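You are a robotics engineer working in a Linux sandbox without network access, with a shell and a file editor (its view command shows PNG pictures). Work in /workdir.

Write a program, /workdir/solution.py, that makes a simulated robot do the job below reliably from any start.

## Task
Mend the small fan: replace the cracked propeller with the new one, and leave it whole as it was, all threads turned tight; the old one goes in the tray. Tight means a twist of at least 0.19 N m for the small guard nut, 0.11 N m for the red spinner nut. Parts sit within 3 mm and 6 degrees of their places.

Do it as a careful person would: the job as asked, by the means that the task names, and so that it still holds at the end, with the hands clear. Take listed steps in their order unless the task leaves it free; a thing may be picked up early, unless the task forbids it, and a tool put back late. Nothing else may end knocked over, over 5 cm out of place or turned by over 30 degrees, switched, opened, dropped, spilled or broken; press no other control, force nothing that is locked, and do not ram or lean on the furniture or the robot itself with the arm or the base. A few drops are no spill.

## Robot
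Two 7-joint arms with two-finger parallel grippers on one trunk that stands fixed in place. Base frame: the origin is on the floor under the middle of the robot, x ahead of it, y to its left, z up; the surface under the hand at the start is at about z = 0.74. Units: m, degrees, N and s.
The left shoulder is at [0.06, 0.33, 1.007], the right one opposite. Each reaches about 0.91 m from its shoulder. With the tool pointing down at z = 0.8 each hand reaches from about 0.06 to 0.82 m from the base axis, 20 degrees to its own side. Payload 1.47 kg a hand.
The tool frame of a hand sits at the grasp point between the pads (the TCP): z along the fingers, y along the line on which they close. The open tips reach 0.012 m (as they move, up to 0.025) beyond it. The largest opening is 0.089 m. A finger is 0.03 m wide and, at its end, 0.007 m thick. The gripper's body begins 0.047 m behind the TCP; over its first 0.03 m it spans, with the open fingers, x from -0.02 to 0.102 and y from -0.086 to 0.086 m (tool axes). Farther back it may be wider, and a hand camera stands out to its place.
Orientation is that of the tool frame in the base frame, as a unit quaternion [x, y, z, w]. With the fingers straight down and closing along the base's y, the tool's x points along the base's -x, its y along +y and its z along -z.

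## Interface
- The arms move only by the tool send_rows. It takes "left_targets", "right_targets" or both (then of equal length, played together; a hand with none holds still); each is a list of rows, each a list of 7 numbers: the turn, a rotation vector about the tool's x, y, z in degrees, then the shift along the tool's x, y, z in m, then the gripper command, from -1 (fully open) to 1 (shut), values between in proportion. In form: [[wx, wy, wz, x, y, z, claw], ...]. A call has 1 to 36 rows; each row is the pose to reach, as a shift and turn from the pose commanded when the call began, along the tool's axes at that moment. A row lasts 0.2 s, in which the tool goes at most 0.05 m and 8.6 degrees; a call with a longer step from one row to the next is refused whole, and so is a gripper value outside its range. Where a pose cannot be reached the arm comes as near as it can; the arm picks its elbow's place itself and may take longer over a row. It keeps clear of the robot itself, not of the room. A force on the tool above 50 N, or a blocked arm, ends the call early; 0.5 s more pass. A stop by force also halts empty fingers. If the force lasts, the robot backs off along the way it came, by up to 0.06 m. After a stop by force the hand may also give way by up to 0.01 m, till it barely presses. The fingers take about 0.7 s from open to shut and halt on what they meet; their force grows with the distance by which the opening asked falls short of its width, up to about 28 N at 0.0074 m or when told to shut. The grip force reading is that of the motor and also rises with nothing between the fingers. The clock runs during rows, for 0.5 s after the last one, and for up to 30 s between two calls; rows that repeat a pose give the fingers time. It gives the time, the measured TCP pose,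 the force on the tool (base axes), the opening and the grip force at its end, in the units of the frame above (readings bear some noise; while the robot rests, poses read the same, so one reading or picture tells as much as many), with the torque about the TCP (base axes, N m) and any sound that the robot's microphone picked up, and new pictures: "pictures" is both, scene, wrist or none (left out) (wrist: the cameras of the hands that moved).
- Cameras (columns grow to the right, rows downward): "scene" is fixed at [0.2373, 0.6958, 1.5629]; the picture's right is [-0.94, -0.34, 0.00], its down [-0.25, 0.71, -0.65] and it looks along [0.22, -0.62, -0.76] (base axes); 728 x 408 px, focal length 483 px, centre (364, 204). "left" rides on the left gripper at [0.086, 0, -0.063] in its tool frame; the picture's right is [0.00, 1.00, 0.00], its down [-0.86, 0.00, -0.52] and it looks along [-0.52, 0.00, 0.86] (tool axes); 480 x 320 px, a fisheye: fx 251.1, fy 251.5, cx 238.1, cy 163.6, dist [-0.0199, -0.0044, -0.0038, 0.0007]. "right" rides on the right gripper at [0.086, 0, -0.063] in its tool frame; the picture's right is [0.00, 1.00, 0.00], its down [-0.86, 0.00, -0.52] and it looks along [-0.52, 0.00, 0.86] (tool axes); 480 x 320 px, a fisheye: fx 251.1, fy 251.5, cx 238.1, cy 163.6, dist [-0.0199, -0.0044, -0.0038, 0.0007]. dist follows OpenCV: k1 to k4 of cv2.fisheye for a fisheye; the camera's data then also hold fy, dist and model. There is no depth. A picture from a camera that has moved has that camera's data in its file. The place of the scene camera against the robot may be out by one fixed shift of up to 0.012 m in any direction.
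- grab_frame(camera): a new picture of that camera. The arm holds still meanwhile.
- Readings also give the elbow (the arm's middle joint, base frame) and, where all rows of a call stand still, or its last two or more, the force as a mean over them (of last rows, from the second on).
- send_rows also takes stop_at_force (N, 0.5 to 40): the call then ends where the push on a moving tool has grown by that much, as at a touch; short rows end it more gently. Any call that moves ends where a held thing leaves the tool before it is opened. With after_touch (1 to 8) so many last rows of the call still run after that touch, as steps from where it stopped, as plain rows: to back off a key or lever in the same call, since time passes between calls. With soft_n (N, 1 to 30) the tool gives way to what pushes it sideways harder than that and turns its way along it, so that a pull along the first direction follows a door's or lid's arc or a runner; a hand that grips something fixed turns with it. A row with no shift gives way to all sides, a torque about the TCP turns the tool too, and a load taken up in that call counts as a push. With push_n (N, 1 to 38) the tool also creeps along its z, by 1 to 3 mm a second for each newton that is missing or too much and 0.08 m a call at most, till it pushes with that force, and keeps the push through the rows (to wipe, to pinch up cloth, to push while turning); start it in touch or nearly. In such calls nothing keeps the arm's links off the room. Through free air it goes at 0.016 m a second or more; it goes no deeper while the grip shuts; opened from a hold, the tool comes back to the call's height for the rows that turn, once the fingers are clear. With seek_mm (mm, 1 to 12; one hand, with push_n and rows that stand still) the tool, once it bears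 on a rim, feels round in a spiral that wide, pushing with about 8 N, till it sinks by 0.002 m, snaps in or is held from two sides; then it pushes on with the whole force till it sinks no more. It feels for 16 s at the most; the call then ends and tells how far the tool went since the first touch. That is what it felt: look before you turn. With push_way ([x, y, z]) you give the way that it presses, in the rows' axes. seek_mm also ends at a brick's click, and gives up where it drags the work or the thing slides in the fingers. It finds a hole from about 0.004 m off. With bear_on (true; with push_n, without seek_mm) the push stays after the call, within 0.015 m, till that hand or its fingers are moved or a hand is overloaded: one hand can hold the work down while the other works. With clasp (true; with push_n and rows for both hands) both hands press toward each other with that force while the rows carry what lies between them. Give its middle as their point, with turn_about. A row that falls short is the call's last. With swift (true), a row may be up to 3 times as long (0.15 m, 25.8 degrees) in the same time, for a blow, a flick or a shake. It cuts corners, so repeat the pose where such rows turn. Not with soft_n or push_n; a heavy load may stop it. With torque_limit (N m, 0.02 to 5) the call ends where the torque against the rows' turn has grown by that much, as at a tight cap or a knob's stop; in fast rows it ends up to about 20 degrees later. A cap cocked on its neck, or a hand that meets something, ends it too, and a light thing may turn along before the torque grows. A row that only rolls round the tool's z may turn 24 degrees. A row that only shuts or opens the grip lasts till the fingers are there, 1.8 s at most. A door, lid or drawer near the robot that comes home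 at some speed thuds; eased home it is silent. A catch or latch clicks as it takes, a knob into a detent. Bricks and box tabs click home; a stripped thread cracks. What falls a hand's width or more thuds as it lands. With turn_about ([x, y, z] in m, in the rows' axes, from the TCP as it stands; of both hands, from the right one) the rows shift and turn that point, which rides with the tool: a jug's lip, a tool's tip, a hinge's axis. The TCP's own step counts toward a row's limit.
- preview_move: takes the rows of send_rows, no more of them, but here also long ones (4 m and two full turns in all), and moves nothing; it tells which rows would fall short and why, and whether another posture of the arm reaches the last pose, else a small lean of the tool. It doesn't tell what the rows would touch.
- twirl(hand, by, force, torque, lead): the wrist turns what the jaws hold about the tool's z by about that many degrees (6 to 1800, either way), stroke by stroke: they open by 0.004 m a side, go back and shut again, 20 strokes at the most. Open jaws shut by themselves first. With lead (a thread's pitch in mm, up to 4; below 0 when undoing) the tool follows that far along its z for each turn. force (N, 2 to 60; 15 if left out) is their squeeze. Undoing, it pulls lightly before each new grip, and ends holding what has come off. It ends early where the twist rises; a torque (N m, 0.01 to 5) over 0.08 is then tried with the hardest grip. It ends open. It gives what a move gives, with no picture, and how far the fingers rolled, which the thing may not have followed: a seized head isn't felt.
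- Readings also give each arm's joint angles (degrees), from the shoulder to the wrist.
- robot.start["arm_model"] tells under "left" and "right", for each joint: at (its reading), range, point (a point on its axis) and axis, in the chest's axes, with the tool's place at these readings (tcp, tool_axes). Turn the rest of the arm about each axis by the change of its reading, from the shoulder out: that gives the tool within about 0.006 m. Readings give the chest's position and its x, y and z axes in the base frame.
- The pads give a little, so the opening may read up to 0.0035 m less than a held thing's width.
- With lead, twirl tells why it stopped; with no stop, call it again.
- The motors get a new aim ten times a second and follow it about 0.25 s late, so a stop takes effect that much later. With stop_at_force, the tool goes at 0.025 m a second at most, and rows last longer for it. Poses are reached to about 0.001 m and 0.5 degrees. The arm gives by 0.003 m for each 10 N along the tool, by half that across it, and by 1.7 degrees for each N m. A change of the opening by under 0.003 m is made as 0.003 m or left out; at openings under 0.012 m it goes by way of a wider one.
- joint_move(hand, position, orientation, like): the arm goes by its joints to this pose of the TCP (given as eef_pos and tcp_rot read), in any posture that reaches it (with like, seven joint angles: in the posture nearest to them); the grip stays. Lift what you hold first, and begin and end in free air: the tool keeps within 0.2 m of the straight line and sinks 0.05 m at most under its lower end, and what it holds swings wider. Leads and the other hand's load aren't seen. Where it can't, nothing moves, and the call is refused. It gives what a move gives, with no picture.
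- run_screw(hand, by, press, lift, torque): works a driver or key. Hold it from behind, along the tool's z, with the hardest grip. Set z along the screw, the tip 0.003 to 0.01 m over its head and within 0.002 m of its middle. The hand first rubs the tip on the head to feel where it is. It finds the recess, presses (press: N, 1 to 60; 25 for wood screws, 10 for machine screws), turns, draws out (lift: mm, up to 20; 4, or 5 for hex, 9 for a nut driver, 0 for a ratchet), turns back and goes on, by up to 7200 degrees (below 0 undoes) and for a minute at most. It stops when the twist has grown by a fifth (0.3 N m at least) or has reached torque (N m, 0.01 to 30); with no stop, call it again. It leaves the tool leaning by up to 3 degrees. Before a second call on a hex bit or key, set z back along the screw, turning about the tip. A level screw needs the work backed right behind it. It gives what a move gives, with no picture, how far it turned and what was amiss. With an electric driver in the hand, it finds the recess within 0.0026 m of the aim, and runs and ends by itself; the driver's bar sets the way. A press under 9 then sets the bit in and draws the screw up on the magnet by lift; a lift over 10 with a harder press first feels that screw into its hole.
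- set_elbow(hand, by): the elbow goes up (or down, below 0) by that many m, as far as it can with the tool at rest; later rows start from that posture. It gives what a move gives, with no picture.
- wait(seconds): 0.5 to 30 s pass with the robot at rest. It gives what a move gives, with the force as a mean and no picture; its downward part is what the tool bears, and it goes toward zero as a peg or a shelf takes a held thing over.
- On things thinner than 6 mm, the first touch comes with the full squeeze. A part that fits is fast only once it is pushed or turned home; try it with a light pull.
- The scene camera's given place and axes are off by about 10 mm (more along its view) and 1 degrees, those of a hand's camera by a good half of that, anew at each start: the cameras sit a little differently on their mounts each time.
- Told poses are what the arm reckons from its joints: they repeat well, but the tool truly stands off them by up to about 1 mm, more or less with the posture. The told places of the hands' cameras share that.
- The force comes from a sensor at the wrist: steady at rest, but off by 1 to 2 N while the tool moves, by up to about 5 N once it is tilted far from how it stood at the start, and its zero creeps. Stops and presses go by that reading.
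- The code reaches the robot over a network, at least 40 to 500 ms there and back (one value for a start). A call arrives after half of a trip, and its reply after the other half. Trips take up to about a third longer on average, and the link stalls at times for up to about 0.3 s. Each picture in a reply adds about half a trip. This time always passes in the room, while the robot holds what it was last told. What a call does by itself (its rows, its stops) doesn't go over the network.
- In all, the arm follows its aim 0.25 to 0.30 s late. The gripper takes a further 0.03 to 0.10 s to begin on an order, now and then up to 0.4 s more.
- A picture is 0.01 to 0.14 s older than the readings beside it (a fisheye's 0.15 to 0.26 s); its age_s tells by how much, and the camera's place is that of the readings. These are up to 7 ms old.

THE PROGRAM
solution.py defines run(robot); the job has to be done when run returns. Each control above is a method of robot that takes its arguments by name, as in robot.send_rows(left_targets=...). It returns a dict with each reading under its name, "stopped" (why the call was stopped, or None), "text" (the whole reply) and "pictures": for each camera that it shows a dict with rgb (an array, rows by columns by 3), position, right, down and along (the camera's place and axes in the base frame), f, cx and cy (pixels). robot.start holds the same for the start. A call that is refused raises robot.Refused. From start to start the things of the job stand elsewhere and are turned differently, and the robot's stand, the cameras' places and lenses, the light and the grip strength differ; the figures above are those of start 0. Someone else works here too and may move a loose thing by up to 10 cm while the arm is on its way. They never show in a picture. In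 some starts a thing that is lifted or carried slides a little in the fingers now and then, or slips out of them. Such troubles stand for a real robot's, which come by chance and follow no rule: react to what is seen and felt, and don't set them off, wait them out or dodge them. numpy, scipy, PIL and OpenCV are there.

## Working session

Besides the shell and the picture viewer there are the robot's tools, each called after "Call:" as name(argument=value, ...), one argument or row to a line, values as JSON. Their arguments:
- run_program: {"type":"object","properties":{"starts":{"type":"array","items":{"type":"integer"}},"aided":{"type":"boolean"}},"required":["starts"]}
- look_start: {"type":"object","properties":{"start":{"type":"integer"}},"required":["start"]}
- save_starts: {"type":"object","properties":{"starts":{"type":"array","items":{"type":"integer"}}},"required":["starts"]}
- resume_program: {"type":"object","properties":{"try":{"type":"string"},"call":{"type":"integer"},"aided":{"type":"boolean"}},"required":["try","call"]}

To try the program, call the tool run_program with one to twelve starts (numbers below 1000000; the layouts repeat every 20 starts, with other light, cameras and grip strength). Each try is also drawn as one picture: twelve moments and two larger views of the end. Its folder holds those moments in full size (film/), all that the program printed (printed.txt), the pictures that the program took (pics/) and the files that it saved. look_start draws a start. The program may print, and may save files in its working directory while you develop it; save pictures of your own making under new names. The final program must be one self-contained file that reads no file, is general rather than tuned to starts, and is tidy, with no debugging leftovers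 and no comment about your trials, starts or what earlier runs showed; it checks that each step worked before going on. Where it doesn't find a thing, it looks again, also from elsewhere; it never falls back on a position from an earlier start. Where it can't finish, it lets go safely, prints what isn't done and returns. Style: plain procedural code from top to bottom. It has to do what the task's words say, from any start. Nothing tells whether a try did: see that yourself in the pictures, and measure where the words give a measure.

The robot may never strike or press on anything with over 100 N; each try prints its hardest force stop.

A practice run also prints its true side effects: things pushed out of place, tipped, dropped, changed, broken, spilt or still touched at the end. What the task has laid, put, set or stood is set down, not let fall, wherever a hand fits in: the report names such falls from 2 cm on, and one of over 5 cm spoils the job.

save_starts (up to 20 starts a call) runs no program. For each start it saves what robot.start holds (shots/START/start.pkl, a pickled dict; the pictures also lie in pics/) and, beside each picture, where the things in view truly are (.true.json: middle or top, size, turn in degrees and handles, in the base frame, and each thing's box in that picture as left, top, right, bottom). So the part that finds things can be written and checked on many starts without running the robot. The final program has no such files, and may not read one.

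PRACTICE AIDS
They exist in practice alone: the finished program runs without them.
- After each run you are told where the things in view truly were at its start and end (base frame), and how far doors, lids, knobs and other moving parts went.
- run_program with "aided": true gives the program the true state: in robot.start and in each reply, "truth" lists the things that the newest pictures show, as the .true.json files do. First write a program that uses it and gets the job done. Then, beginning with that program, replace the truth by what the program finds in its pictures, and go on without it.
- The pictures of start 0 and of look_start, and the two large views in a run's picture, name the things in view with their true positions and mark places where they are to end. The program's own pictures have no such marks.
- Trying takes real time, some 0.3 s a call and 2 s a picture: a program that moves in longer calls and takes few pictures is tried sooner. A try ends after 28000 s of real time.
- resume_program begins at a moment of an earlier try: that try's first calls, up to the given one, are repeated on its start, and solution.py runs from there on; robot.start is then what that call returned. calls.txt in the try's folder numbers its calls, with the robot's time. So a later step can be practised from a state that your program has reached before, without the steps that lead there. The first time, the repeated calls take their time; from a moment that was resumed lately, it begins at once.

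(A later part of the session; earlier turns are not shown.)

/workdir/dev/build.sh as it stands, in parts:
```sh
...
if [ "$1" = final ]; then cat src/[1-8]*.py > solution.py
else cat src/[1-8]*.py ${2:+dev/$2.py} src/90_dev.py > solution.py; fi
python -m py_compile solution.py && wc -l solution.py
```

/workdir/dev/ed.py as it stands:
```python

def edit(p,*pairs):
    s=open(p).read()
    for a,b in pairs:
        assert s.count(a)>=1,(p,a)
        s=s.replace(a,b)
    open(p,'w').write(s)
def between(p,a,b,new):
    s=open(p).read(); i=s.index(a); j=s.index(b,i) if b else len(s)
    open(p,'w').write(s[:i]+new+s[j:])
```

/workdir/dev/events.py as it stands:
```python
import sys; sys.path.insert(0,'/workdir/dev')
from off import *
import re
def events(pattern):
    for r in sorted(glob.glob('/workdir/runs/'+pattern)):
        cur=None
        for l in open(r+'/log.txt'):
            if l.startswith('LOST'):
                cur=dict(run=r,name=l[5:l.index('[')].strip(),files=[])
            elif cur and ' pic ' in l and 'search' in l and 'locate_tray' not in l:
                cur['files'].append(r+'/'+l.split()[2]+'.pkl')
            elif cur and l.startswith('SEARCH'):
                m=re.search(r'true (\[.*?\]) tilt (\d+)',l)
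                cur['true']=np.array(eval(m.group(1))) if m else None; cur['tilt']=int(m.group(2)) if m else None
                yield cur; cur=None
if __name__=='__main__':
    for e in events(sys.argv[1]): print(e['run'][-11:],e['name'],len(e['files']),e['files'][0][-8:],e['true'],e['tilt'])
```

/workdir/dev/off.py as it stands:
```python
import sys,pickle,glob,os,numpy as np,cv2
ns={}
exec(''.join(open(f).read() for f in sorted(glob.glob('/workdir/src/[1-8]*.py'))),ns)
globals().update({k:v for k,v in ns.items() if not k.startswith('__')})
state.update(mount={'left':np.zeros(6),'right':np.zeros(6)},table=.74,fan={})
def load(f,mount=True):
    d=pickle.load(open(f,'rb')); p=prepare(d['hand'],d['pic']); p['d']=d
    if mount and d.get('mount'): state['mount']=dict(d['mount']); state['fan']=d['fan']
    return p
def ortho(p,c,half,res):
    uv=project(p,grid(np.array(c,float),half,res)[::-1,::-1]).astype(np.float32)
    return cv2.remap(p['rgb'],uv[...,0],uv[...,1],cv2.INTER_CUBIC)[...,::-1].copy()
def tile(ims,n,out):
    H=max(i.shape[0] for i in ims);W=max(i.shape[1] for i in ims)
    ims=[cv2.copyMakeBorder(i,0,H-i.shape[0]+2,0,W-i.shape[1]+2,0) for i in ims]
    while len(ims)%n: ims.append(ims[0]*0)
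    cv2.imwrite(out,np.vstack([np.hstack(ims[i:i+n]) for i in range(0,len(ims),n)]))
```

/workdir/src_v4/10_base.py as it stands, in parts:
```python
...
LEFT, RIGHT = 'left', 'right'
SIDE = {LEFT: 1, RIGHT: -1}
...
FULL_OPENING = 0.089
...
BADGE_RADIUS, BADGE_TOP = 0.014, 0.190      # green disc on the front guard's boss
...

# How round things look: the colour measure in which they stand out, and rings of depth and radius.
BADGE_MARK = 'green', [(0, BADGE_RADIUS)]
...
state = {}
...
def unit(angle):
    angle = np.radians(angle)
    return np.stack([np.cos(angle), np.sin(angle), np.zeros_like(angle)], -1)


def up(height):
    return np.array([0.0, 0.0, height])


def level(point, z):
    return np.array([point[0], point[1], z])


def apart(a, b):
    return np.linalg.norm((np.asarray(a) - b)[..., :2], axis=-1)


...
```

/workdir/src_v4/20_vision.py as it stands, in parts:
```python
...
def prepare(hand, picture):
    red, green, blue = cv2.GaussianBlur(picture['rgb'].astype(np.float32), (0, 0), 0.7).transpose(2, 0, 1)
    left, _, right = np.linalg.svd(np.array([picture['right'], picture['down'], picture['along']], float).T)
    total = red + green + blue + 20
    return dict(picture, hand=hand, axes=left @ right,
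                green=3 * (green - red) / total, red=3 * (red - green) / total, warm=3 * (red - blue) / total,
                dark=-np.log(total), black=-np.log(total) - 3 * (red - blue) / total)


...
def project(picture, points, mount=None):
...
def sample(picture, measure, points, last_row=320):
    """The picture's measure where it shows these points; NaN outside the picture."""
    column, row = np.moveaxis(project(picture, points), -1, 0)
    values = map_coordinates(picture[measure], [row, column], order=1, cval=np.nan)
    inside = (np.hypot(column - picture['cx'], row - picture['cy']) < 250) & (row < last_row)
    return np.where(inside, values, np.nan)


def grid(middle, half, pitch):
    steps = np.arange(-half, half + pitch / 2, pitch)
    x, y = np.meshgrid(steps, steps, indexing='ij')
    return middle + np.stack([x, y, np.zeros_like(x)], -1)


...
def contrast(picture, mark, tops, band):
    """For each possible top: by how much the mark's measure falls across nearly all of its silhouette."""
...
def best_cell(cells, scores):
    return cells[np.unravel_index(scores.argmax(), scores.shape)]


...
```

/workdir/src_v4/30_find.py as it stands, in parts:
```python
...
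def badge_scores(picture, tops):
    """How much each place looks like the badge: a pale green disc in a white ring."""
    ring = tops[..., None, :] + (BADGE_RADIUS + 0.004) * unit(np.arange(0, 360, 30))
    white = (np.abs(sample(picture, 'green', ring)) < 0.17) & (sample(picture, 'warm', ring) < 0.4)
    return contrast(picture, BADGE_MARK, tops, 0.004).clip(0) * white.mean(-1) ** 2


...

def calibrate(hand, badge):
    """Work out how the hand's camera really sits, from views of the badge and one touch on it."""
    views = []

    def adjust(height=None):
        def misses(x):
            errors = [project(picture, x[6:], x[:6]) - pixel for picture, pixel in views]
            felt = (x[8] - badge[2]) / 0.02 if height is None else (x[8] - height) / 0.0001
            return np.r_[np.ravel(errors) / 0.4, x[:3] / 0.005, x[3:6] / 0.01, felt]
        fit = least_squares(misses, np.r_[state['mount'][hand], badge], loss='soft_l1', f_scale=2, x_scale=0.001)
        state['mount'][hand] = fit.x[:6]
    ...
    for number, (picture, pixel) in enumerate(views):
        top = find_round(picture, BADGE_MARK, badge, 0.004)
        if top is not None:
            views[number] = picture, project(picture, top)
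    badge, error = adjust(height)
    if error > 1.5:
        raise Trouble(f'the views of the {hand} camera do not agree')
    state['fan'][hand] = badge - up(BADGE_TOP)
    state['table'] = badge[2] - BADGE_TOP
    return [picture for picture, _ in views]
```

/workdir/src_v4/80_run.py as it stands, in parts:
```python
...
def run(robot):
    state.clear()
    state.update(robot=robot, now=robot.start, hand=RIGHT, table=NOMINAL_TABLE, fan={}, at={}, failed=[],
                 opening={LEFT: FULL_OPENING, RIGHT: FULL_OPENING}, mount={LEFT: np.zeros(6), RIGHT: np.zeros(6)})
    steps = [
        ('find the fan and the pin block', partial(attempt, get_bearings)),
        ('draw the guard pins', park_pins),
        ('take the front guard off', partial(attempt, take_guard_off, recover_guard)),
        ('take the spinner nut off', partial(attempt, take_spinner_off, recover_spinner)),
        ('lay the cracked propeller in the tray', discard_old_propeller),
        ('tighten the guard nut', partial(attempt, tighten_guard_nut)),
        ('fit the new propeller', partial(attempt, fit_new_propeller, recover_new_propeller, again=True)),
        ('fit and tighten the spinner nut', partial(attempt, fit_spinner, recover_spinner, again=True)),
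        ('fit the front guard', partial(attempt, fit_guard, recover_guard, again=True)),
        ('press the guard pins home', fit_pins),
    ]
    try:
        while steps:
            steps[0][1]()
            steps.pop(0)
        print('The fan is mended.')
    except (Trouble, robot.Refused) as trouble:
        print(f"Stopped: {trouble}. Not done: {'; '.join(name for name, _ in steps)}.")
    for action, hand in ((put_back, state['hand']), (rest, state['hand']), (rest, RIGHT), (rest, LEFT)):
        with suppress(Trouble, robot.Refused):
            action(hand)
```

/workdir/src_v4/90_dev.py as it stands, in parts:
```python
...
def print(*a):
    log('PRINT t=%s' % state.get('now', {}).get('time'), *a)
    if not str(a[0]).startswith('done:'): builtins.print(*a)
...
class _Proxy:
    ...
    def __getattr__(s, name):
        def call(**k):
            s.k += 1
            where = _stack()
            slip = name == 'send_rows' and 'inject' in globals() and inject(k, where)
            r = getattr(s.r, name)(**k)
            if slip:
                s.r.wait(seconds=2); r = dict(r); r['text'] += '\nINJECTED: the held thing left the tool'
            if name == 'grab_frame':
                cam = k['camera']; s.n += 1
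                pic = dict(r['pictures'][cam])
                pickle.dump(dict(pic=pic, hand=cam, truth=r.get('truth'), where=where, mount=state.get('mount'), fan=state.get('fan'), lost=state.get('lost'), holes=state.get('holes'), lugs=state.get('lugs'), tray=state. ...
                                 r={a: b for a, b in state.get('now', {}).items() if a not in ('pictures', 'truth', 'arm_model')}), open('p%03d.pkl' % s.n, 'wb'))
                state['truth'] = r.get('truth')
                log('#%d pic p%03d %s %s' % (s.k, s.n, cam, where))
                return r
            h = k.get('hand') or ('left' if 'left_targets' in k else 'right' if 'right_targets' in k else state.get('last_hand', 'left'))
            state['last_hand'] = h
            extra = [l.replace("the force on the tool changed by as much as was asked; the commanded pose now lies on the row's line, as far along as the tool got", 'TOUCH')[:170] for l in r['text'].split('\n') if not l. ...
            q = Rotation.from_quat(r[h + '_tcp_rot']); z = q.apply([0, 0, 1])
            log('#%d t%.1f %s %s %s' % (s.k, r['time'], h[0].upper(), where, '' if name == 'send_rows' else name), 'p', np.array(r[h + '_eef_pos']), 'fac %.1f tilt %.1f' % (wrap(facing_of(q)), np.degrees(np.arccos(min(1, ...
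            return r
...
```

```bash
cd /workdir; grep -n "locate_guard" runs/028_start109/log.txt | head -24 | cut -c1-170; grep -n "take_guard_off/set_down" runs/028_start109/log.txt | cut -c1-170; echo; grep -nE "PRINT|left the tool" runs/028_start100/log.txt | cut -c1-220; echo; grep -nE "PRINT|left the tool" runs/028_start110/log.txt | cut -c1-220
```

```text
276:#274 t862.0 L fit_guard/locate_guard/views_round/set_fingers  p [0.2998, 0.5295, 1.0886] fac 58.3 tilt 0.1 F [-0.4, 0.7, 0.8] Tz 0.01 w 0.0889 J -39 -32 0 18 
277:#275 t863.9 L fit_guard/locate_guard/views_round/reach joint_move p [0.545, 0.4916, 1.048] fac 18.5 tilt 0.4 F [-0.3, 0.6, 0.7] Tz 0.0 w 0.0889 J -13 6 -5 0 
278:#276 pic p043 left fit_guard/locate_guard/views_round/look
279:#277 t867.3 L fit_guard/locate_guard/views_round/reach joint_move p [0.504, 0.4261, 1.0485] fac -81.7 tilt 0.0 F [-0.3, 0.8, 0.6] Tz 0.0 w 0.0889 J -10 -4 -1 -93 
280:#278 pic p044 left fit_guard/locate_guard/views_round/look
281:#279 t872.6 L fit_guard/locate_guard/views_round/reach joint_move p [0.4728, 0.5203, 1.0487] fac 118.5 tilt 0.2 F [-0.4, 0.7, 0.8] Tz 0.0 w 0.0889 J -21 -4 -2 93 
282:#280 pic p045 left fit_guard/locate_guard/views_round/look
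283:#281 t876.0 L fit_guard/locate_guard/views_round/reach joint_move p [0.4209, 0.4511, 1.0484] fac 18.5 tilt 0.1 F [-0.5, 0.6, 0.8] Tz 0.0 w 0.0889 J -17 -19 0 0 
284:#282 pic p046 left fit_guard/locate_guard/views_round/look
285:#283 t880.1 L fit_guard/locate_guard/views_round/reach joint_move p [0.4345, 0.3735, 1.0479] fac -121.8 tilt 0.1 F [-0.4, 0.6, 0.9] Tz 0.0 w 0.0889 J -5 -19 -1 -127 
286:#284 pic p047 left fit_guard/locate_guard/views_round/look
287:#285 t886.6 L fit_guard/locate_guard/views_round/reach joint_move p [0.3848, 0.5201, 1.0484] fac 158.4 tilt 0.1 F [-0.5, 0.6, 1.0] Tz 0.0 w 0.0889 J -30 -19 0 127 
288:#286 pic p048 left fit_guard/locate_guard/views_round/look
290:#287 t888.2 L fit_guard/locate_guard/views_round/set_fingers  p [0.3849, 0.5202, 1.0484] fac 158.4 tilt 0.1 F [-0.3, 0.7, 1.0] Tz 0.0 w 0.0889 J -30 -19 0 127 
291:#288 t891.8 L fit_guard/locate_guard/views_round/reach joint_move p [0.5449, 0.4914, 1.0481] fac 18.3 tilt 0.1 F [-0.3, 0.8, 1.1] Tz 0.0 w 0.0889 J -9 6 -10 -1 
292:#289 pic p049 left fit_guard/locate_guard/views_round/look
293:#290 t895.2 L fit_guard/locate_guard/views_round/reach joint_move p [0.5038, 0.4268, 1.0482] fac -81.5 tilt 0.2 F [-0.3, 0.7, 1.0] Tz 0.0 w 0.0889 J -6 -4 -5 -93 
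294:#291 pic p050 left fit_guard/locate_guard/views_round/look
295:#292 t900.5 L fit_guard/locate_guard/views_round/reach joint_move p [0.4726, 0.5202, 1.0481] fac 118.5 tilt 0.2 F [-0.4, 0.6, 1.1] Tz 0.0 w 0.0889 J -18 -5 -6 94 
296:#293 pic p051 left fit_guard/locate_guard/views_round/look
297:#294 t903.9 L fit_guard/locate_guard/views_round/reach joint_move p [0.4209, 0.451, 1.0485] fac 18.4 tilt 0.2 F [-0.4, 0.7, 0.8] Tz 0.01 w 0.0889 J -16 -19 -1 0 
298:#295 pic p052 left fit_guard/locate_guard/views_round/look
299:#296 t908.0 L fit_guard/locate_guard/views_round/reach joint_move p [0.4339, 0.3736, 1.0485] fac -121.4 tilt 0.1 F [-0.3, 1.0, 0.8] Tz 0.0 w 0.0889 J -5 -20 -1 -127 
300:#297 pic p053 left fit_guard/locate_guard/views_round/look
133:#133 t249.8 L take_guard_off/set_down/carry/travel/move  p [0.4971, 0.4783, 1.0058] fac -59.8 tilt 0.4 F [-0.2, 0.4, -1.1] Tz 0.0 w 0.0396 J 14 -3 -32 -76 
134:#134 t252.0 L take_guard_off/set_down/carry/travel/move  p [0.4957, 0.4763, 0.8609] fac -60.1 tilt 0.4 F [-0.4, 0.5, -1.0] Tz 0.0 w 0.0396 J 12 7 -31 -83 
135:#135 t256.8 L take_guard_off/set_down/touch/shift  p [0.4966, 0.4764, 0.8111] fac -60.1 tilt 0.3 F [-0.2, 0.6, 0.3] Tz 0.02 w 0.0396 J 10 14 -28 -87 ['stopped in row 
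136:#136 t258.1 L take_guard_off/set_down/let_go/set_fingers  p [0.4966, 0.4764, 0.811] fac -60.1 tilt 0.3 F [-0.5, 0.5, 0.2] Tz 0.0 w 0.0499 J 10 14 -28 -87 
137:#137 t259.5 L take_guard_off/set_down/let_go/shift  p [0.496, 0.4764, 0.8465] fac -60.1 tilt 0.3 F [-0.7, 0.2, 0.3] Tz 0.0 w 0.0499 J 11 9 -30 -84 

136:#136 t246.9 L take_guard_off/set_down/carry/travel/move  p [0.4651, -0.0095, 1.007] fac -60.0 tilt 0.5 F [-0.3, 0.2, -0.4] Tz 0.0 w 0.0 J 37 9 2 -19 ['stopped in row 5 (left hand): the held thing left the tool; the c
137:PRINT t=246.9 the held thing slipped out; trying again
156:PRINT t=283.0 done: search front guard 1.138800024986267 [0.4561, -0.0695, 0.9339]
157:PRINT t=283.0 done: grab -0.0 left -45.0 [0.0, 0.0, -1.0]
277:PRINT t=718.0 done: hub proud by -0.0005
310:PRINT t=928.6 done: spinner proud by 0.0006
343:PRINT t=982.8 done: guard proud by -0.0003
375:PRINT t=1034.6 done: pin stands False 0.0012
382:PRINT t=1043.5 done: pin pressed True -0.0006
419:PRINT t=1105.3 done: pin stands True -0.0
420:PRINT t=1105.3 done: pin pressed True -0.0
458:PRINT t=1167.6 done: pin stands False 0.0018
466:PRINT t=1177.9 done: pin pressed True 0.0006
468:PRINT t=1179.4 The fan is mended.

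184:#184 t468.3 R discard_old_propeller/take_old_propeller_off/set_down/carry/travel/move  p [0.4729, -0.1861, 0.9737] fac -64.8 tilt 0.1 F [0.5, -0.3, -0.1] Tz 0.01 w 0.0 J 23 -6 -4 84 ['stopped in row 8 (right hand): t
185:PRINT t=468.3 the held thing slipped out; trying again
204:PRINT t=498.6 done: search cracked propeller 1.3072999715805054 [0.4649, -0.1851, 0.7788]
208:PRINT t=505.3 done: grab 0.0116 right 54.9872 [0.0, 0.0, -1.0]
284:PRINT t=643.9 done: hub proud by -0.0001
320:PRINT t=842.5 done: spinner proud by 0.0004
353:PRINT t=889.9 done: guard proud by 0.0001
386:PRINT t=936.4 done: pin stands False 0.0019
393:PRINT t=943.8 done: pin pressed True 0.0008
428:PRINT t=995.8 done: pin stands False 0.0014
437:PRINT t=1005.6 done: pin pressed True -0.0002
470:PRINT t=1054.0 done: pin stands False 0.0017
478:PRINT t=1062.7 done: pin pressed True 0.0007
480:PRINT t=1063.9 The fan is mended.
```

```bash
cd /workdir; cat > dev/t1.py <<'E'
import sys; sys.path.insert(0,'/workdir/dev')
from off import *
ims=[]
for n in range(43,49):
    p=load(f'runs/028_start109/p{n:03d}.pkl')
    c=np.array([.4966,.4764,.8]); tops=grid(c,.2,.003)
    s=badge_scores(p,tops); ring=c+.018*unit(np.arange(0,360,30))
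    print(n,s.max().round(3),best_cell(tops,s).round(3),'contrast',contrast(p,BADGE_MARK,grid(c,.02,.002),.004).max().round(2),'badge g',sample(p,'green',c[None]).round(2),'ring g',np.median(sample(p,'green',ring)).round(2),'warm',np.median(sample(p,'warm',ring)).round(2), p['rgb'][int(project(p,c)[1]),int(project(p,c)[0])])
    ims.append(p['rgb'][...,::-1].copy())
tile(ims,3,'v.png')
E
python dev/t1.py
```

```text
43 0.027 [0.498 0.48  0.8  ] contrast 0.28 badge g [0.12] ring g -0.2 warm 0.38 [ 93 105  77]
44 0.016 [0.492 0.474 0.8  ] contrast 0.3 badge g [0.13] ring g -0.23 warm 0.44 [75 86 60]
45 0.028 [0.498 0.483 0.8  ] contrast 0.29 badge g [0.13] ring g -0.2 warm 0.37 [ 97 111  81]
46 0.023 [0.495 0.48  0.8  ] contrast 0.28 badge g [0.1] ring g -0.21 warm 0.4 [ 95 104  79]
47 0.061 [0.495 0.477 0.8  ] contrast 0.27 badge g [0.17] ring g -0.18 warm 0.35 [114 134  99]
48 0.052 [0.498 0.48  0.8  ] contrast 0.28 badge g [0.16] ring g -0.18 warm 0.35 [135 157 116]
```

View /workdir/v.png

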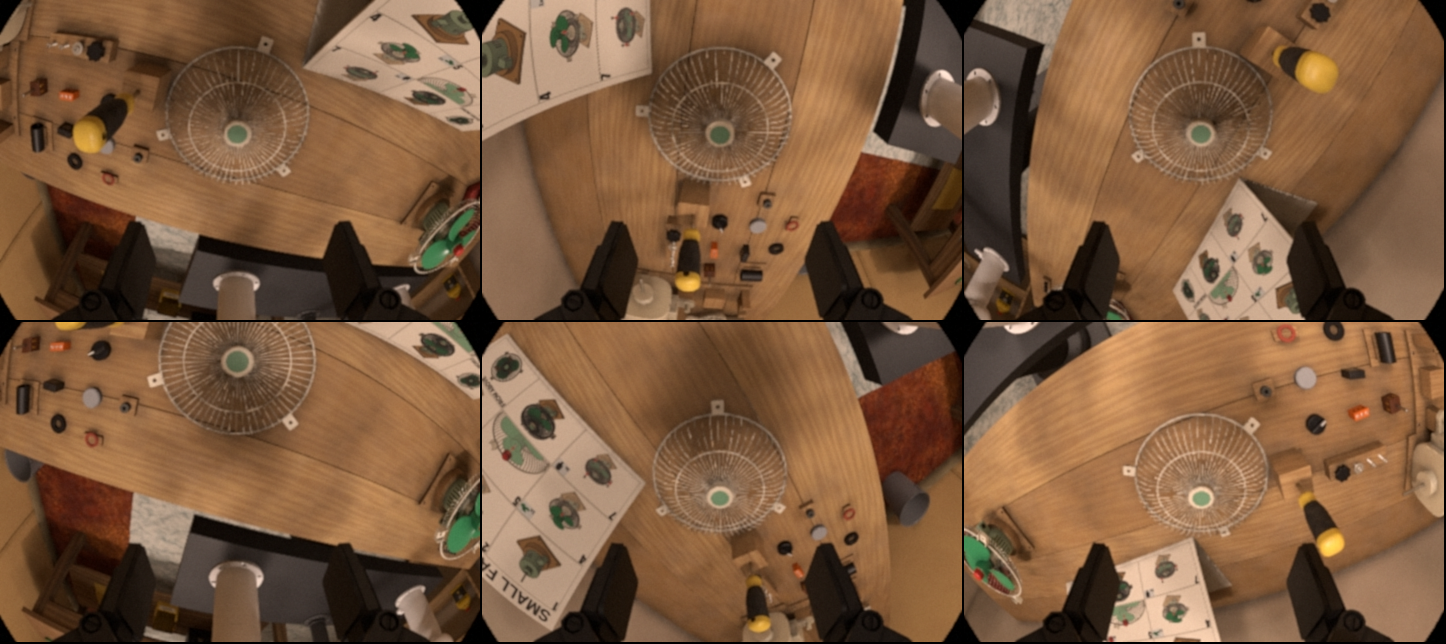

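```bash
cd /workdir; cat > dev/t2.py <<'E'
import sys; sys.path.insert(0,'/workdir/dev')
from off import *
rows=[]
for r in sorted(glob.glob('runs/02[3-9]_*')):
    fs=sorted(glob.glob(r+'/p*.pkl'))
    if len(fs)<22: continue
    ds=[pickle.load(open(f,'rb')) for f in fs]
    last=ds[-1]
    if len(last['fan'])<2: continue
    state['mount']=last['mount']; state['fan']=last['fan']
    out={}
    for d in ds:
        h=d['hand']; p=prepare(h,d['pic'])
        if 'calibrate' in d['where']: c=last['fan'][h]+up(.19); k=h[0]+'cal'
        elif 'locate_guard/views_round' in d['where']:
            T=[t for t in d['truth'] or [] if 'front guard' in t['name'] and t['tilt']<3]
            if not T: continue
            c=level(np.array(T[0]['centre']),.8); tops=grid(c,.02,.001); c=best_cell(tops,contrast(p,BADGE_MARK,tops,.004)); k='tab'
        else: continue
        ring=c+.017*unit(np.arange(0,360,15))
        out.setdefault(k,[]).append([np.nanmedian(sample(p,m,ring)) for m in('green','warm','dark')]+[sample(p,'green',c[None])[0]])
    s=r[5:]
    print(s.ljust(14),*[k+str(np.median(v,0).round(2).tolist())+('sd%.2f'%np.std(v,0)[1] if k!='tab' else '') for k,v in out.items()])
E
python dev/t2.py
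```

```text
023_start40    rcal[-0.10000000149011612, 0.20999999344348907, -6.420000076293945, 0.20999999344348907]sd0.02 lcal[-0.07000000029802322, 0.1899999976158142, -6.389999866485596, 0.20999999344348907]sd0.02
023_start42    rcal[-0.029999999329447746, 0.14000000059604645, -6.460000038146973, 0.2800000011920929]sd0.04 lcal[-0.05999999865889549, 0.1899999976158142, -6.460000038146973, 0.25]sd0.04 tab[-0.05000000074505806, 0.18000000715255737, -6.550000190734863, 0.1899999976158142]
023_start44    rcal[-0.0, 0.03999999910593033, -6.579999923706055, 0.27000001072883606]sd0.05 lcal[-0.029999999329447746, 0.10999999940395355, -6.519999980926514, 0.23999999463558197]sd0.05 tab[-0.07000000029802322, 0.23000000417232513, -6.019999980926514, 0.27000001072883606]
023_start47    rcal[-0.05000000074505806, 0.17000000178813934, -6.420000076293945, 0.28999999165534973]sd0.03 lcal[-0.07000000029802322, 0.20999999344348907, -6.320000171661377, 0.25999999046325684]sd0.03 tab[-0.10000000149011612, 0.28999999165534973, -5.980000019073486, 0.2199999988079071]
023_start50    rcal[-0.07000000029802322, 0.1899999976158142, -6.349999904632568, 0.25999999046325684]sd0.03 lcal[-0.09000000357627869, 0.2199999988079071, -6.289999961853027, 0.23999999463558197]sd0.02 tab[-0.07999999821186066, 0.20999999344348907, -6.300000190734863, 0.1899999976158142]
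023_start54    rcal[-0.05000000074505806, 0.11999999731779099, -6.420000076293945, 0.25]sd0.03 lcal[-0.10000000149011612, 0.18000000715255737, -6.329999923706055, 0.20000000298023224]sd0.06 tab[-0.12999999523162842, 0.2800000011920929, -6.079999923706055, 0.20999999344348907]
023_start55    rcal[-0.09000000357627869, 0.2199999988079071, -6.389999866485596, 0.1899999976158142]sd0.07 lcal[-0.11999999731779099, 0.25999999046325684, -6.400000095367432, 0.20000000298023224]sd0.10 tab[-0.12999999523162842, 0.28999999165534973, -6.25, 0.1899999976158142]
023_start58    rcal[-0.10999999940395355, 0.23999999463558197, -6.340000152587891, 0.23999999463558197]sd0.02 lcal[-0.03999999910593033, 0.15000000596046448, -6.329999923706055, 0.27000001072883606]sd0.02
025_start40    rcal[-0.10000000149011612, 0.20999999344348907, -6.409999847412109, 0.20999999344348907]sd0.02 lcal[-0.07000000029802322, 0.1899999976158142, -6.380000114440918, 0.2199999988079071]sd0.02
025_start42    rcal[-0.029999999329447746, 0.12999999523162842, -6.46999979019165, 0.2800000011920929]sd0.04 lcal[-0.05999999865889549, 0.1899999976158142, -6.460000038146973, 0.25]sd0.05
025_start46    rcal[-0.05999999865889549, 0.20999999344348907, -6.309999942779541, 0.25999999046325684]sd0.02 lcal[-0.05999999865889549, 0.20000000298023224, -6.360000133514404, 0.25]sd0.03 tab[-0.019999999552965164, 0.14000000059604645, -6.579999923706055, 0.20000000298023224]
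025_start47    rcal[-0.05000000074505806, 0.17000000178813934, -6.409999847412109, 0.28999999165534973]sd0.03 lcal[-0.07000000029802322, 0.20999999344348907, -6.329999923706055, 0.27000001072883606]sd0.02
025_start50    rcal[-0.07000000029802322, 0.1899999976158142, -6.360000133514404, 0.25]sd0.03 lcal[-0.09000000357627869, 0.23000000417232513, -6.289999961853027, 0.23999999463558197]sd0.02 tab[-0.07999999821186066, 0.20999999344348907, -6.199999809265137, 0.1899999976158142]
025_start52    rcal[-0.07000000029802322, 0.2199999988079071, -6.320000171661377, 0.25]sd0.02 lcal[-0.07999999821186066, 0.23000000417232513, -6.199999809265137, 0.23999999463558197]sd0.02 tab[-0.07999999821186066, 0.23999999463558197, -6.019999980926514, 0.17000000178813934]
026_start60    rcal[-0.10000000149011612, 0.2199999988079071, -6.329999923706055, 0.23999999463558197]sd0.03 lcal[-0.07999999821186066, 0.1899999976158142, -6.28000020980835, 0.23999999463558197]sd0.02 tab[-0.05999999865889549, 0.1599999964237213, -6.289999961853027, 0.1899999976158142]
026_start61    rcal[-0.029999999329447746, 0.14000000059604645, -6.239999771118164, 0.30000001192092896]sd0.03 lcal[0.009999999776482582, 0.05999999865889549, -6.230000019073486, 0.33000001311302185]sd0.02 tab[0.019999999552965164, 0.03999999910593033, -6.260000228881836, 0.28999999165534973]
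026_start62    rcal[-0.05000000074505806, 0.10999999940395355, -6.329999923706055, 0.27000001072883606]sd0.03 lcal[-0.03999999910593033, 0.11999999731779099, -6.349999904632568, 0.28999999165534973]sd0.03 tab[-0.029999999329447746, 0.10999999940395355, -6.329999923706055, 0.2199999988079071]
026_start63    rcal[-0.029999999329447746, 0.15000000596046448, -6.420000076293945, 0.2800000011920929]sd0.03 lcal[-0.10000000149011612, 0.23999999463558197, -6.420000076293945, 0.2199999988079071]sd0.03 tab[-0.09000000357627869, 0.23000000417232513, -6.46999979019165, 0.17000000178813934]
026_start64    rcal[-0.019999999552965164, 0.10999999940395355, -6.619999885559082, 0.23000000417232513]sd0.09 lcal[-0.05999999865889549, 0.20999999344348907, -6.429999828338623, 0.23999999463558197]sd0.11 tab[-0.07000000029802322, 0.25999999046325684, -6.199999809265137, 0.25999999046325684]
026_start65    rcal[-0.03999999910593033, 0.15000000596046448, -6.460000038146973, 0.25999999046325684]sd0.05 lcal[-0.10000000149011612, 0.25, -6.329999923706055, 0.2199999988079071]sd0.06 tab[-0.09000000357627869, 0.25, -6.440000057220459, 0.18000000715255737]
026_start66    rcal[-0.019999999552965164, 0.12999999523162842, -6.420000076293945, 0.2800000011920929]sd0.02 lcal[-0.10000000149011612, 0.25, -6.360000133514404, 0.20999999344348907]sd0.02 tab[-0.07999999821186066, 0.2199999988079071, -6.429999828338623, 0.17000000178813934]
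026_start67    rcal[-0.05999999865889549, 0.20999999344348907, -6.429999828338623, 0.25999999046325684]sd0.01 lcal[-0.05000000074505806, 0.1899999976158142, -6.289999961853027, 0.28999999165534973]sd0.02 tab[-0.09000000357627869, 0.28999999165534973, -5.829999923706055, 0.25999999046325684]
026_start68    rcal[-0.0, 0.029999999329447746, -6.650000095367432, 0.20999999344348907]sd0.07 lcal[-0.07000000029802322, 0.1899999976158142, -6.570000171661377, 0.20999999344348907]sd0.08 tab[-0.10999999940395355, 0.25999999046325684, -6.300000190734863, 0.1599999964237213]
026_start69    rcal[-0.07000000029802322, 0.18000000715255737, -6.360000133514404, 0.25]sd0.02 lcal[-0.05000000074505806, 0.12999999523162842, -6.239999771118164, 0.25]sd0.01 tab[-0.05000000074505806, 0.14000000059604645, -6.199999809265137, 0.25]
026_start70    rcal[-0.03999999910593033, 0.12999999523162842, -6.389999866485596, 0.25999999046325684]sd0.04 lcal[-0.09000000357627869, 0.1899999976158142, -6.239999771118164, 0.23000000417232513]sd0.03 tab[-0.07999999821186066, 0.18000000715255737, -6.170000076293945, 0.2199999988079071]
026_start71    rcal[0.009999999776482582, 0.07000000029802322, -6.25, 0.33000001311302185]sd0.03 lcal[-0.07000000029802322, 0.20999999344348907, -6.389999866485596, 0.25999999046325684]sd0.04 tab[-0.05000000074505806, 0.18000000715255737, -6.380000114440918, 0.20000000298023224]
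027_start67    rcal[-0.05000000074505806, 0.20000000298023224, -6.429999828338623, 0.25999999046325684]sd0.01 lcal[-0.05000000074505806, 0.1899999976158142, -6.309999942779541, 0.28999999165534973]sd0.02
027_start72    rcal[-0.07000000029802322, 0.2199999988079071, -6.340000152587891, 0.23000000417232513]sd0.04 lcal[-0.07000000029802322, 0.20000000298023224, -6.369999885559082, 0.23999999463558197]sd0.05
027_start73    rcal[-0.03999999910593033, 0.11999999731779099, -6.28000020980835, 0.25]sd0.03 lcal[-0.09000000357627869, 0.20000000298023224, -6.230000019073486, 0.20999999344348907]sd0.06 tab[-0.09000000357627869, 0.1899999976158142, -6.269999980926514, 0.18000000715255737]
027_start74    rcal[-0.05999999865889549, 0.17000000178813934, -6.369999885559082, 0.25]sd0.02 lcal[-0.07000000029802322, 0.1899999976158142, -6.239999771118164, 0.20999999344348907]sd0.03 tab[-0.10999999940395355, 0.30000001192092896, -5.96999979019165, 0.23000000417232513]
028_start100   rcal[-0.07999999821186066, 0.20000000298023224, -6.199999809265137, 0.23999999463558197]sd0.02 lcal[-0.15000000596046448, 0.28999999165534973, -6.25, 0.17000000178813934]sd0.02 tab[-0.12999999523162842, 0.27000001072883606, -6.369999885559082, 0.09000000357627869]
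028_start101   rcal[-0.0, 0.09000000357627869, -6.630000114440918, 0.25]sd0.07 lcal[-0.17000000178813934, 0.36000001430511475, -6.420000076293945, 0.14000000059604645]sd0.03 tab[-0.07000000029802322, 0.25, -6.550000190734863, 0.10999999940395355]
028_start102   rcal[-0.05000000074505806, 0.14000000059604645, -6.519999980926514, 0.25]sd0.03 lcal[-0.009999999776482582, 0.10000000149011612, -6.53000020980835, 0.3100000023841858]sd0.04 tab[-0.0, 0.07999999821186066, -6.610000133514404, 0.25]
028_start103   rcal[-0.009999999776482582, 0.10000000149011612, -6.329999923706055, 0.2800000011920929]sd0.03 lcal[-0.11999999731779099, 0.30000001192092896, -6.03000020980835, 0.23000000417232513]sd0.05 tab[-0.12999999523162842, 0.3499999940395355, -5.869999885559082, 0.1899999976158142]
028_start104   rcal[-0.05999999865889549, 0.1599999964237213, -6.519999980926514, 0.23999999463558197]sd0.02 lcal[-0.05000000074505806, 0.1599999964237213, -6.320000171661377, 0.25]sd0.02 tab[-0.09000000357627869, 0.25999999046325684, -5.929999828338623, 0.25]
028_start105   rcal[-0.05000000074505806, 0.12999999523162842, -6.230000019073486, 0.27000001072883606]sd0.02 lcal[-0.07000000029802322, 0.17000000178813934, -6.28000020980835, 0.23999999463558197]sd0.02 tab[-0.07000000029802322, 0.17000000178813934, -6.210000038146973, 0.23000000417232513]
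028_start106   rcal[-0.07999999821186066, 0.20000000298023224, -6.460000038146973, 0.23000000417232513]sd0.02 lcal[-0.05000000074505806, 0.15000000596046448, -6.389999866485596, 0.25999999046325684]sd0.02 tab[-0.03999999910593033, 0.12999999523162842, -6.46999979019165, 0.20999999344348907]
028_start107   rcal[-0.019999999552965164, 0.07000000029802322, -6.539999961853027, 0.27000001072883606]sd0.02 lcal[-0.03999999910593033, 0.11999999731779099, -6.449999809265137, 0.2800000011920929]sd0.03 tab[-0.07999999821186066, 0.23000000417232513, -5.96999979019165, 0.27000001072883606]
028_start108   rcal[-0.09000000357627869, 0.20999999344348907, -6.449999809265137, 0.23000000417232513]sd0.04 lcal[-0.10000000149011612, 0.23999999463558197, -6.25, 0.2199999988079071]sd0.02 tab[-0.10999999940395355, 0.25, -6.150000095367432, 0.20999999344348907]
028_start109   rcal[-0.09000000357627869, 0.2199999988079071, -6.170000076293945, 0.23000000417232513]sd0.03 lcal[-0.20000000298023224, 0.3700000047683716, -6.190000057220459, 0.10999999940395355]sd0.02 tab[-0.1899999976158142, 0.3700000047683716, -6.150000095367432, 0.12999999523162842]
028_start110   rcal[-0.10000000149011612, 0.25999999046325684, -6.25, 0.2199999988079071]sd0.03 lcal[-0.05000000074505806, 0.18000000715255737, -6.420000076293945, 0.2800000011920929]sd0.02 tab[-0.03999999910593033, 0.1599999964237213, -6.550000190734863, 0.20000000298023224]
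028_start111   rcal[-0.029999999329447746, 0.12999999523162842, -6.420000076293945, 0.28999999165534973]sd0.03 lcal[-0.029999999329447746, 0.14000000059604645, -6.440000057220459, 0.28999999165534973]sd0.03 tab[-0.029999999329447746, 0.14000000059604645, -6.340000152587891, 0.25999999046325684]
```

```bash
cd /workdir; cat > dev/t3.py <<'E'
import sys; sys.path.insert(0,'/workdir/dev')
from off import *
R=[]
for r in sorted(glob.glob('runs/02[3-9]_*')):
    fs=sorted(glob.glob(r+'/p*.pkl'))
    if len(fs)<22: continue
    ds=[pickle.load(open(f,'rb')) for f in fs]
    last=ds[-1]
    if len(last['fan'])<2: continue
    state['mount']=last['mount']; state['fan']=last['fan']
    for h in (LEFT,RIGHT):
        ring=last['fan'][h]+up(.19)+.017*unit(np.arange(0,360,15))
        P=[prepare(h,d['pic']) for d in ds if d['hand']==h and 'calibrate' in d['where']]
        g,w,k=[np.array([sample(p,m,ring) for p in P]) for m in('green','warm','dark')]
        ok=k>min(-6.5,np.nanpercentile(k,75))
        S=[prepare(h,d['pic']) for d in ds if d['hand']==h and 'survey' in d['where']]
        if not S: continue
        cells=grid(last['fan'][h]+[0,SIDE[h]*.33,0],.17,.004)
        wg,ww=[np.nanmedian([sample(p,m,cells,205) for p in S]) for m in('green','warm')]
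        R.append([np.nanmedian(g),np.nanmedian(w),np.nanmedian(g[ok]),np.nanmedian(w[ok]),np.nanpercentile(g,25),np.nanpercentile(w,75),wg,ww])
R=np.array(R,float); np.set_printoptions(precision=3,suppress=True)
print(len(R),'mean',R.mean(0)); print('sd',R.std(0)); print('min',R.min(0)); print('max',R.max(0))
for i in (0,2,4): print('wood after',(R[:,6]-R[:,i]).std().round(3),(R[:,7]-R[:,i+1]).std().round(3), np.ptp(R[:,6]-R[:,i]).round(3),np.ptp(R[:,7]-R[:,i+1]).round(3))
E
python dev/t3.py
```

```text
82 mean [-0.061  0.173 -0.07   0.194 -0.074  0.203 -0.281  0.573]
sd [0.036 0.062 0.034 0.054 0.035 0.055 0.075 0.068]
min [-0.196  0.021 -0.196  0.06  -0.204  0.075 -0.635  0.383]
max [ 0.011  0.369  0.011  0.369  0.002  0.386 -0.143  0.723]
wood after 0.066 0.058 0.391 0.303
wood after 0.066 0.049 0.397 0.211
wood after 0.065 0.048 0.382 0.236
```

```bash
cd /workdir; python - <<'E'
import sys; sys.path.insert(0,'dev')
from ed import *
edit('src/20_vision.py',
("""    red, green, blue = cv2.GaussianBlur(picture['rgb'].astype(np.float32), (0, 0), 0.7).transpose(2, 0, 1)
""","""    colours = np.float32(picture['rgb'] * state['gains'][hand])
    red, green, blue = cv2.GaussianBlur(colours, (0, 0), 0.7).transpose(2, 0, 1)
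"""))
edit('src/30_find.py',
("""    white = (np.abs(sample(picture, 'green', ring)) < 0.17) & (sample(picture, 'warm', ring) < 0.4)
""","""    white = (np.abs(sample(picture, 'green', ring) + 0.08) < 0.2) & (sample(picture, 'warm', ring) < 0.5)
"""),
("""def calibrate(hand, badge):
    \"\"\"Work out how the hand's camera really sits, from views of the badge and one touch on it.\"\"\"
""","""def balance_colours(hand, pictures, badge):
    \"\"\"Take out the camera's colour cast, going by the white ring round the badge where that has no glare.\"\"\"
    ring = badge + (BADGE_RADIUS + 0.003) * unit(np.arange(0, 360, 15))
    green, warm, dark = (np.array([sample(picture, measure, ring) for picture in pictures])
                         for measure in ('green', 'warm', 'dark'))
    matt = dark >= np.nanmedian(dark)
    green, warm = np.median(green[matt]), np.median(warm[matt])
    state['gains'][hand] *= WHITE / (1 + (warm - green) / 3 + np.array([0, green, -warm]))


def calibrate(hand, badge):
    \"\"\"Work out how the hand's camera really sits, from views of the badge and one touch on it.\"\"\"
"""),
("""    state['table'] = badge[2] - BADGE_TOP
    return [picture for picture, _ in views]
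""","""    state['table'] = badge[2] - BADGE_TOP
    pictures = [picture for picture, _ in views]
    balance_colours(hand, pictures, badge)
    return pictures
"""))
edit('src/10_base.py',
("""# How round things look:""","""WHITE = np.array([1.09, 1.02, 0.89])        # red, green and blue of a white part in usual indoor light

# How round things look:"""))
edit('src/80_run.py',
("""                 opening={LEFT: FULL_OPENING, RIGHT: FULL_OPENING}, mount={LEFT: np.zeros(6), RIGHT: np.zeros(6)})
""","""                 opening={LEFT: FULL_OPENING, RIGHT: FULL_OPENING}, mount={LEFT: np.zeros(6), RIGHT: np.zeros(6)},
                 gains={LEFT: np.ones(3), RIGHT: np.ones(3)})
"""))
for f in ('dev/x6.py','dev/x7.py'):
    edit(f,("RIGHT: np.zeros(6)})","RIGHT: np.zeros(6)}, gains={LEFT: np.ones(3), RIGHT: np.ones(3)})"))
edit('dev/off.py',("table=.74,fan={})","table=.74,fan={},gains={'left':np.ones(3),'right':np.ones(3)})"),
("d=pickle.load(open(f,'rb')); p=prepare","d=pickle.load(open(f,'rb')); state['gains']=d.get('gains') or state['gains']; p=prepare"))
edit('src/90_dev.py',("mount=state.get('mount'),","mount=state.get('mount'), gains=state.get('gains'),"))
E
cat > dev/t4.py <<'E'
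import sys; sys.path.insert(0,'/workdir/dev')
from off import *
import json
from PIL import Image
tops=grid(np.array([.52,-.02,.93]),.24,.003)
res={}
for r in sorted(glob.glob('runs/02[68]_*')):
    ds=[pickle.load(open(f,'rb')) for f in sorted(glob.glob(r+'/p*.pkl'))[:3]]
    ds=[d for d in ds if 'find_fan' in d['where']]
    last=pickle.load(open(sorted(glob.glob(r+'/p*.pkl'))[-1],'rb')); fan=last['fan'][RIGHT]
    for name,g in dict(none=[1,1,1],warm=[1.1,1,.9],cool=[.9,1,1.1],mag=[1.04,.93,1.04],grn=[.96,1.07,.96]).items():
        state['gains']={RIGHT:np.array(g),LEFT:np.array(g)}
        s=badge_scores(prepare(RIGHT,ds[0]['pic']),tops); near=apart(tops,fan)<.025
        res.setdefault(name,[]).append([s[near].max(),s[~near].max(),len(ds)])
for k,v in res.items():
    v=np.array(v); print(k,'true min/med',np.percentile(v[:,0],[0,10,50]).round(2),'false max',np.percentile(v[:,1],[50,90,100]).round(2),'views',v[:,2].max())
E
python dev/t4.py
```

```text
none true min/med [0.   0.04 0.28] false max [0.13 0.15 0.17] views 2.0
warm true min/med [0.   0.04 0.29] false max [0.13 0.16 0.19] views 2.0
cool true min/med [0.   0.03 0.26] false max [0.12 0.15 0.16] views 2.0
mag true min/med [0.   0.05 0.27] false max [0.14 0.17 0.18] views 2.0
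grn true min/med [0.   0.03 0.27] false max [0.1  0.12 0.13] views 2.0
```

```bash
cd /workdir; cat > dev/t4.py <<'E'
import sys; sys.path.insert(0,'/workdir/dev')
from off import *
tops=grid(np.array([.52,-.02,.93]),.24,.003)
ims=[]
for r in sorted(glob.glob('runs/02[68]_*')):
    ds=[pickle.load(open(f,'rb')) for f in sorted(glob.glob(r+'/p*.pkl'))[:3]]
    ds=[d for d in ds if 'find_fan' in d['where']]
    last=pickle.load(open(sorted(glob.glob(r+'/p*.pkl'))[-1],'rb')); fan=last['fan'][RIGHT]
    p=prepare(RIGHT,ds[0]['pic']); s=badge_scores(p,tops); near=apart(tops,fan)<.025
    if s[near].max()<.2 or s[~near].max()>.15:
        print(r,fan.round(3),s[near].max().round(2),s[~near].max().round(2),len(ds))
        im=p['rgb'][...,::-1].copy(); cv2.circle(im,np.int32(project(p,best_cell(tops,s*~near))).tolist(),14,(255,0,255),1); ims.append(im)
tile(ims[:6],3,'v.png')
E
python dev/t4.py
```

```text
runs/026_start63 [0.455 0.03  0.74 ] 0.01 0.12 2
runs/026_start64 [ 0.555 -0.07   0.738] 0.26 0.16 2
runs/026_start70 [0.455 0.029 0.739] 0.0 0.1 2
runs/028_start101 [0.505 0.03  0.74 ] 0.2 0.11 1
runs/028_start103 [0.456 0.03  0.739] 0.02 0.11 2
runs/028_start105 [0.556 0.03  0.739] 0.3 0.17 1
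runs/028_start110 [0.455 0.031 0.739] 0.1 0.11 2
```

View /workdir/v.png

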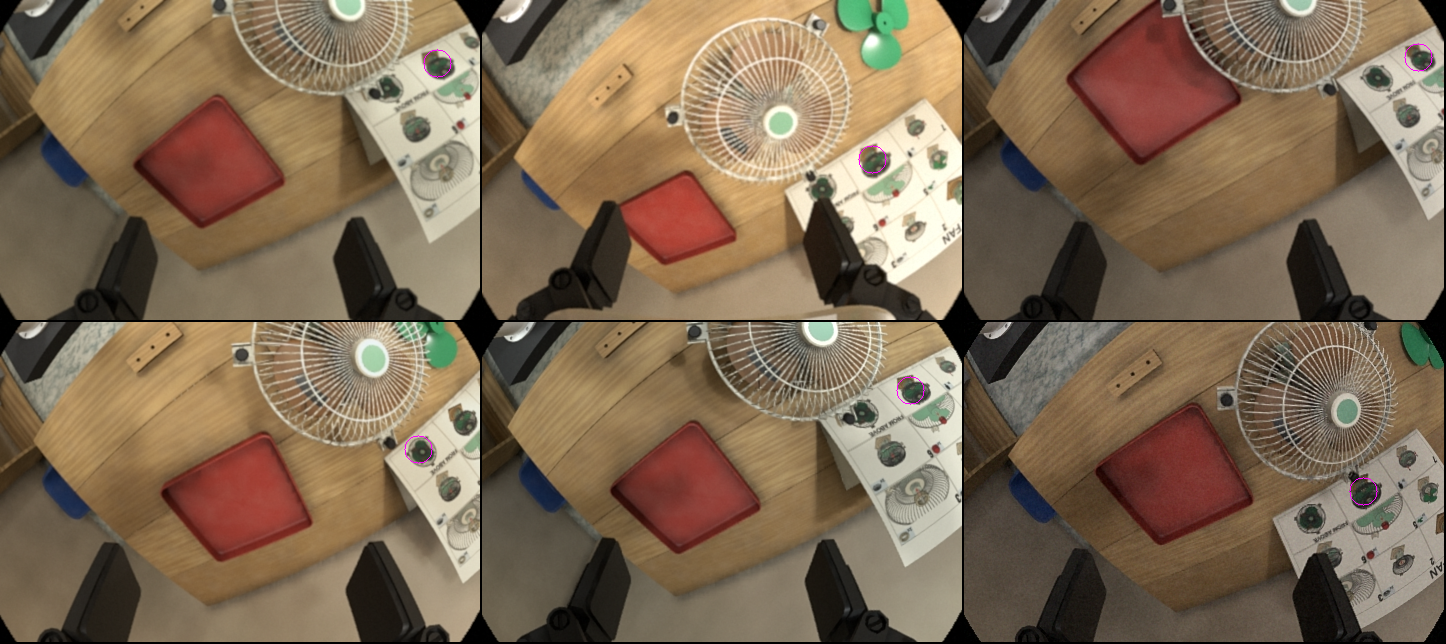

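```bash
cd /workdir; python - <<'E'
import sys; sys.path.insert(0,'dev')
from ed import *
edit('src/30_find.py',
("""(sample(picture, 'warm', ring) < 0.5)
""","""(sample(picture, 'warm', ring) < 0.5)
    white &= sample(picture, 'dark', ring) > sample(picture, 'dark', tops)[..., None] - 0.8
"""))
E
cat > dev/t4.py <<'E'
import sys; sys.path.insert(0,'/workdir/dev')
from off import *
res=[];res2=[]
for r in sorted(glob.glob('runs/02[68]_*')):
    ds=[pickle.load(open(f,'rb')) for f in sorted(glob.glob(r+'/p*.pkl'))]
    fan=ds[-1]['fan'][RIGHT]
    for d in ds:
        state['mount']=d['mount'] if 'find_fan' not in d['where'] else {RIGHT:np.zeros(6)}
        if 'find_fan' in d['where']: tops=grid(np.array([.52,-.02,.93]),.24,.003); c=fan; o=res
        elif 'locate_guard/views_round' in d['where'] and len(res2)<60:
            T=[t for t in d['truth'] or [] if 'front guard' in t['name'] and t['tilt']<3]
            if not T: continue
            c=level(np.array(T[0]['centre']),.8); tops=grid(c,.2,.003); o=res2
        else: continue
        s=badge_scores(prepare(d['hand'],d['pic']),tops); near=apart(tops,c)<.03
        o.append([s[near].max(),s[~near].max()])
for v in (res,res2):
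    v=np.array(v); print(len(v),'true',np.percentile(v[:,0],[0,10,20,50]).round(2),'false',np.percentile(v[:,1],[50,90,100]).round(2))
E
python dev/t4.py; python dev/events.py '02[1-7]*' | grep -i guard | cut -c1-110
```

```text
29 true [0.   0.08 0.22 0.28] false [0.11 0.14 0.17]
60 true [0.16 0.23 0.24 0.28] false [0.04 0.08 0.16]
025_start46 front guard 6 p062.pkl [0.0604 0.2686 0.041 ] 6
025_start46 front guard 6 p105.pkl [0.0924 0.4126 0.03  ] 0
025_start50 front guard 6 p034.pkl [-0.1017  0.5468  0.03  ] 0
025_start50 front guard 6 p092.pkl [-0.0537  0.3378  0.03  ] 0
027_start67 front guard 13 p033.pkl [0.0287 0.3125 0.03  ] 177
027_start67 front guard 13 p047.pkl [0.0307 0.3125 0.03  ] 177
027_start67 front guard 13 p061.pkl [0.0337 0.3135 0.03  ] 177
027_start67 front guard 13 p075.pkl [0.0277 0.2595 0.03  ] 180
027_start67 front guard 13 p089.pkl [0.0397 0.2465 0.03  ] 180
027_start67 front guard 13 p103.pkl [0.0397 0.2465 0.03  ] 180
027_start67 front guard 13 p117.pkl [0.0397 0.2465 0.03  ] 180
027_start72 front guard 13 p033.pkl [0.1119 0.2815 0.03  ] 176
027_start72 front guard 9 p047.pkl [0.1119 0.2805 0.03  ] 177
027_start72 front guard 13 p057.pkl [0.1159 0.2805 0.03  ] 177
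027_start72 front guard 13 p071.pkl [0.1159 0.2805 0.03  ] 177
027_start72 front guard 9 p085.pkl [0.1159 0.2805 0.03  ] 177
027_start72 front guard 13 p095.pkl [0.1159 0.2805 0.03  ] 177
027_start72 front guard 13 p109.pkl [0.1169 0.2795 0.03  ] 178
027_start73 front guard 6 p034.pkl [0.0332 0.2314 0.03  ] 0
027_start73 front guard 6 p049.pkl [0.0202 0.2464 0.033 ] 1
027_start73 front guard 6 p064.pkl [0.0472 0.3024 0.03  ] 180
027_start73 front guard 13 p072.pkl [0.0502 0.3014 0.03  ] 180
027_start73 front guard 6 p087.pkl [0.0432 0.3154 0.03  ] 180
027_start73 front guard 6 p095.pkl [0.0432 0.3154 0.03  ] 180
027_start73 front guard 6 p103.pkl [0.0432 0.3154 0.03  ] 180
027_start73 front guard 6 p111.pkl [0.0432 0.3154 0.03  ] 180
027_start73 front guard 6 p119.pkl [0.0432 0.3154 0.03  ] 180
027_start74 front guard 9 p033.pkl [0.0114 0.2822 0.03  ] 0
027_start74 front guard 6 p049.pkl [0.0054 0.0212 0.167 ] 0
027_start74 front guard 9 p062.pkl [0.0104 0.2772 0.03  ] 0
```

```bash
cd /workdir; cat > dev/t4.py <<'E'
import sys; sys.path.insert(0,'/workdir/dev')
from off import *
A=[];B=[]
for r in sorted(glob.glob('runs/02[68]_*')):
    ds=[pickle.load(open(f,'rb')) for f in sorted(glob.glob(r+'/p*.pkl'))]
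    fan=ds[-1]['fan'][RIGHT]; n=0
    for d in ds:
        state['mount']=d['mount'] if 'find_fan' not in d['where'] else {RIGHT:np.zeros(6)}
        if 'find_fan' in d['where']: tops=grid(np.array([.52,-.02,.93]),.24,.003); c=fan
        elif 'locate_guard/views_round' in d['where'] and n<2:
            T=[t for t in d['truth'] or [] if 'front guard' in t['name'] and t['tilt']<3]
            if not T: continue
            c=level(np.array(T[0]['centre']),.8); tops=grid(c,.2,.003); n+=1
        else: continue
        p=prepare(d['hand'],d['pic']); s=badge_scores(p,tops); near=apart(tops,c)<.03
        for o,m in((A,near),(B,~near)):
            if (s*m).max()<.12: continue
            t=best_cell(tops,s*m); disc=t+.008*unit(np.arange(0,360,30)); ring=t+.018*unit(np.arange(0,360,30))
            k=sample(p,'dark',disc); g=sample(p,'green',disc)
            o.append([(s*m).max(),np.median(k)-np.nanmedian(sample(p,'dark',ring)),np.std(k),np.median(g),np.std(g)])
np.set_printoptions(precision=2,suppress=True)
for v in(A,B): print(len(v)); print(np.percentile(v,[0,10,50,90,100],axis=0))
E
python dev/t4.py
```

```text
54
[[0.16 0.15 0.01 0.07 0.  ]
 [0.22 0.2  0.01 0.16 0.  ]
 [0.28 0.28 0.01 0.23 0.01]
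 [0.31 0.39 0.05 0.28 0.01]
 [0.33 0.44 0.06 0.33 0.01]]
11
[[ 0.12 -0.4   0.   -0.    0.  ]
 [ 0.12 -0.28  0.01  0.07  0.  ]
 [ 0.14  0.29  0.09  0.21  0.14]
 [ 0.16  0.41  0.1   0.24  0.15]
 [ 0.17  0.89  0.15  0.3   0.15]]
```

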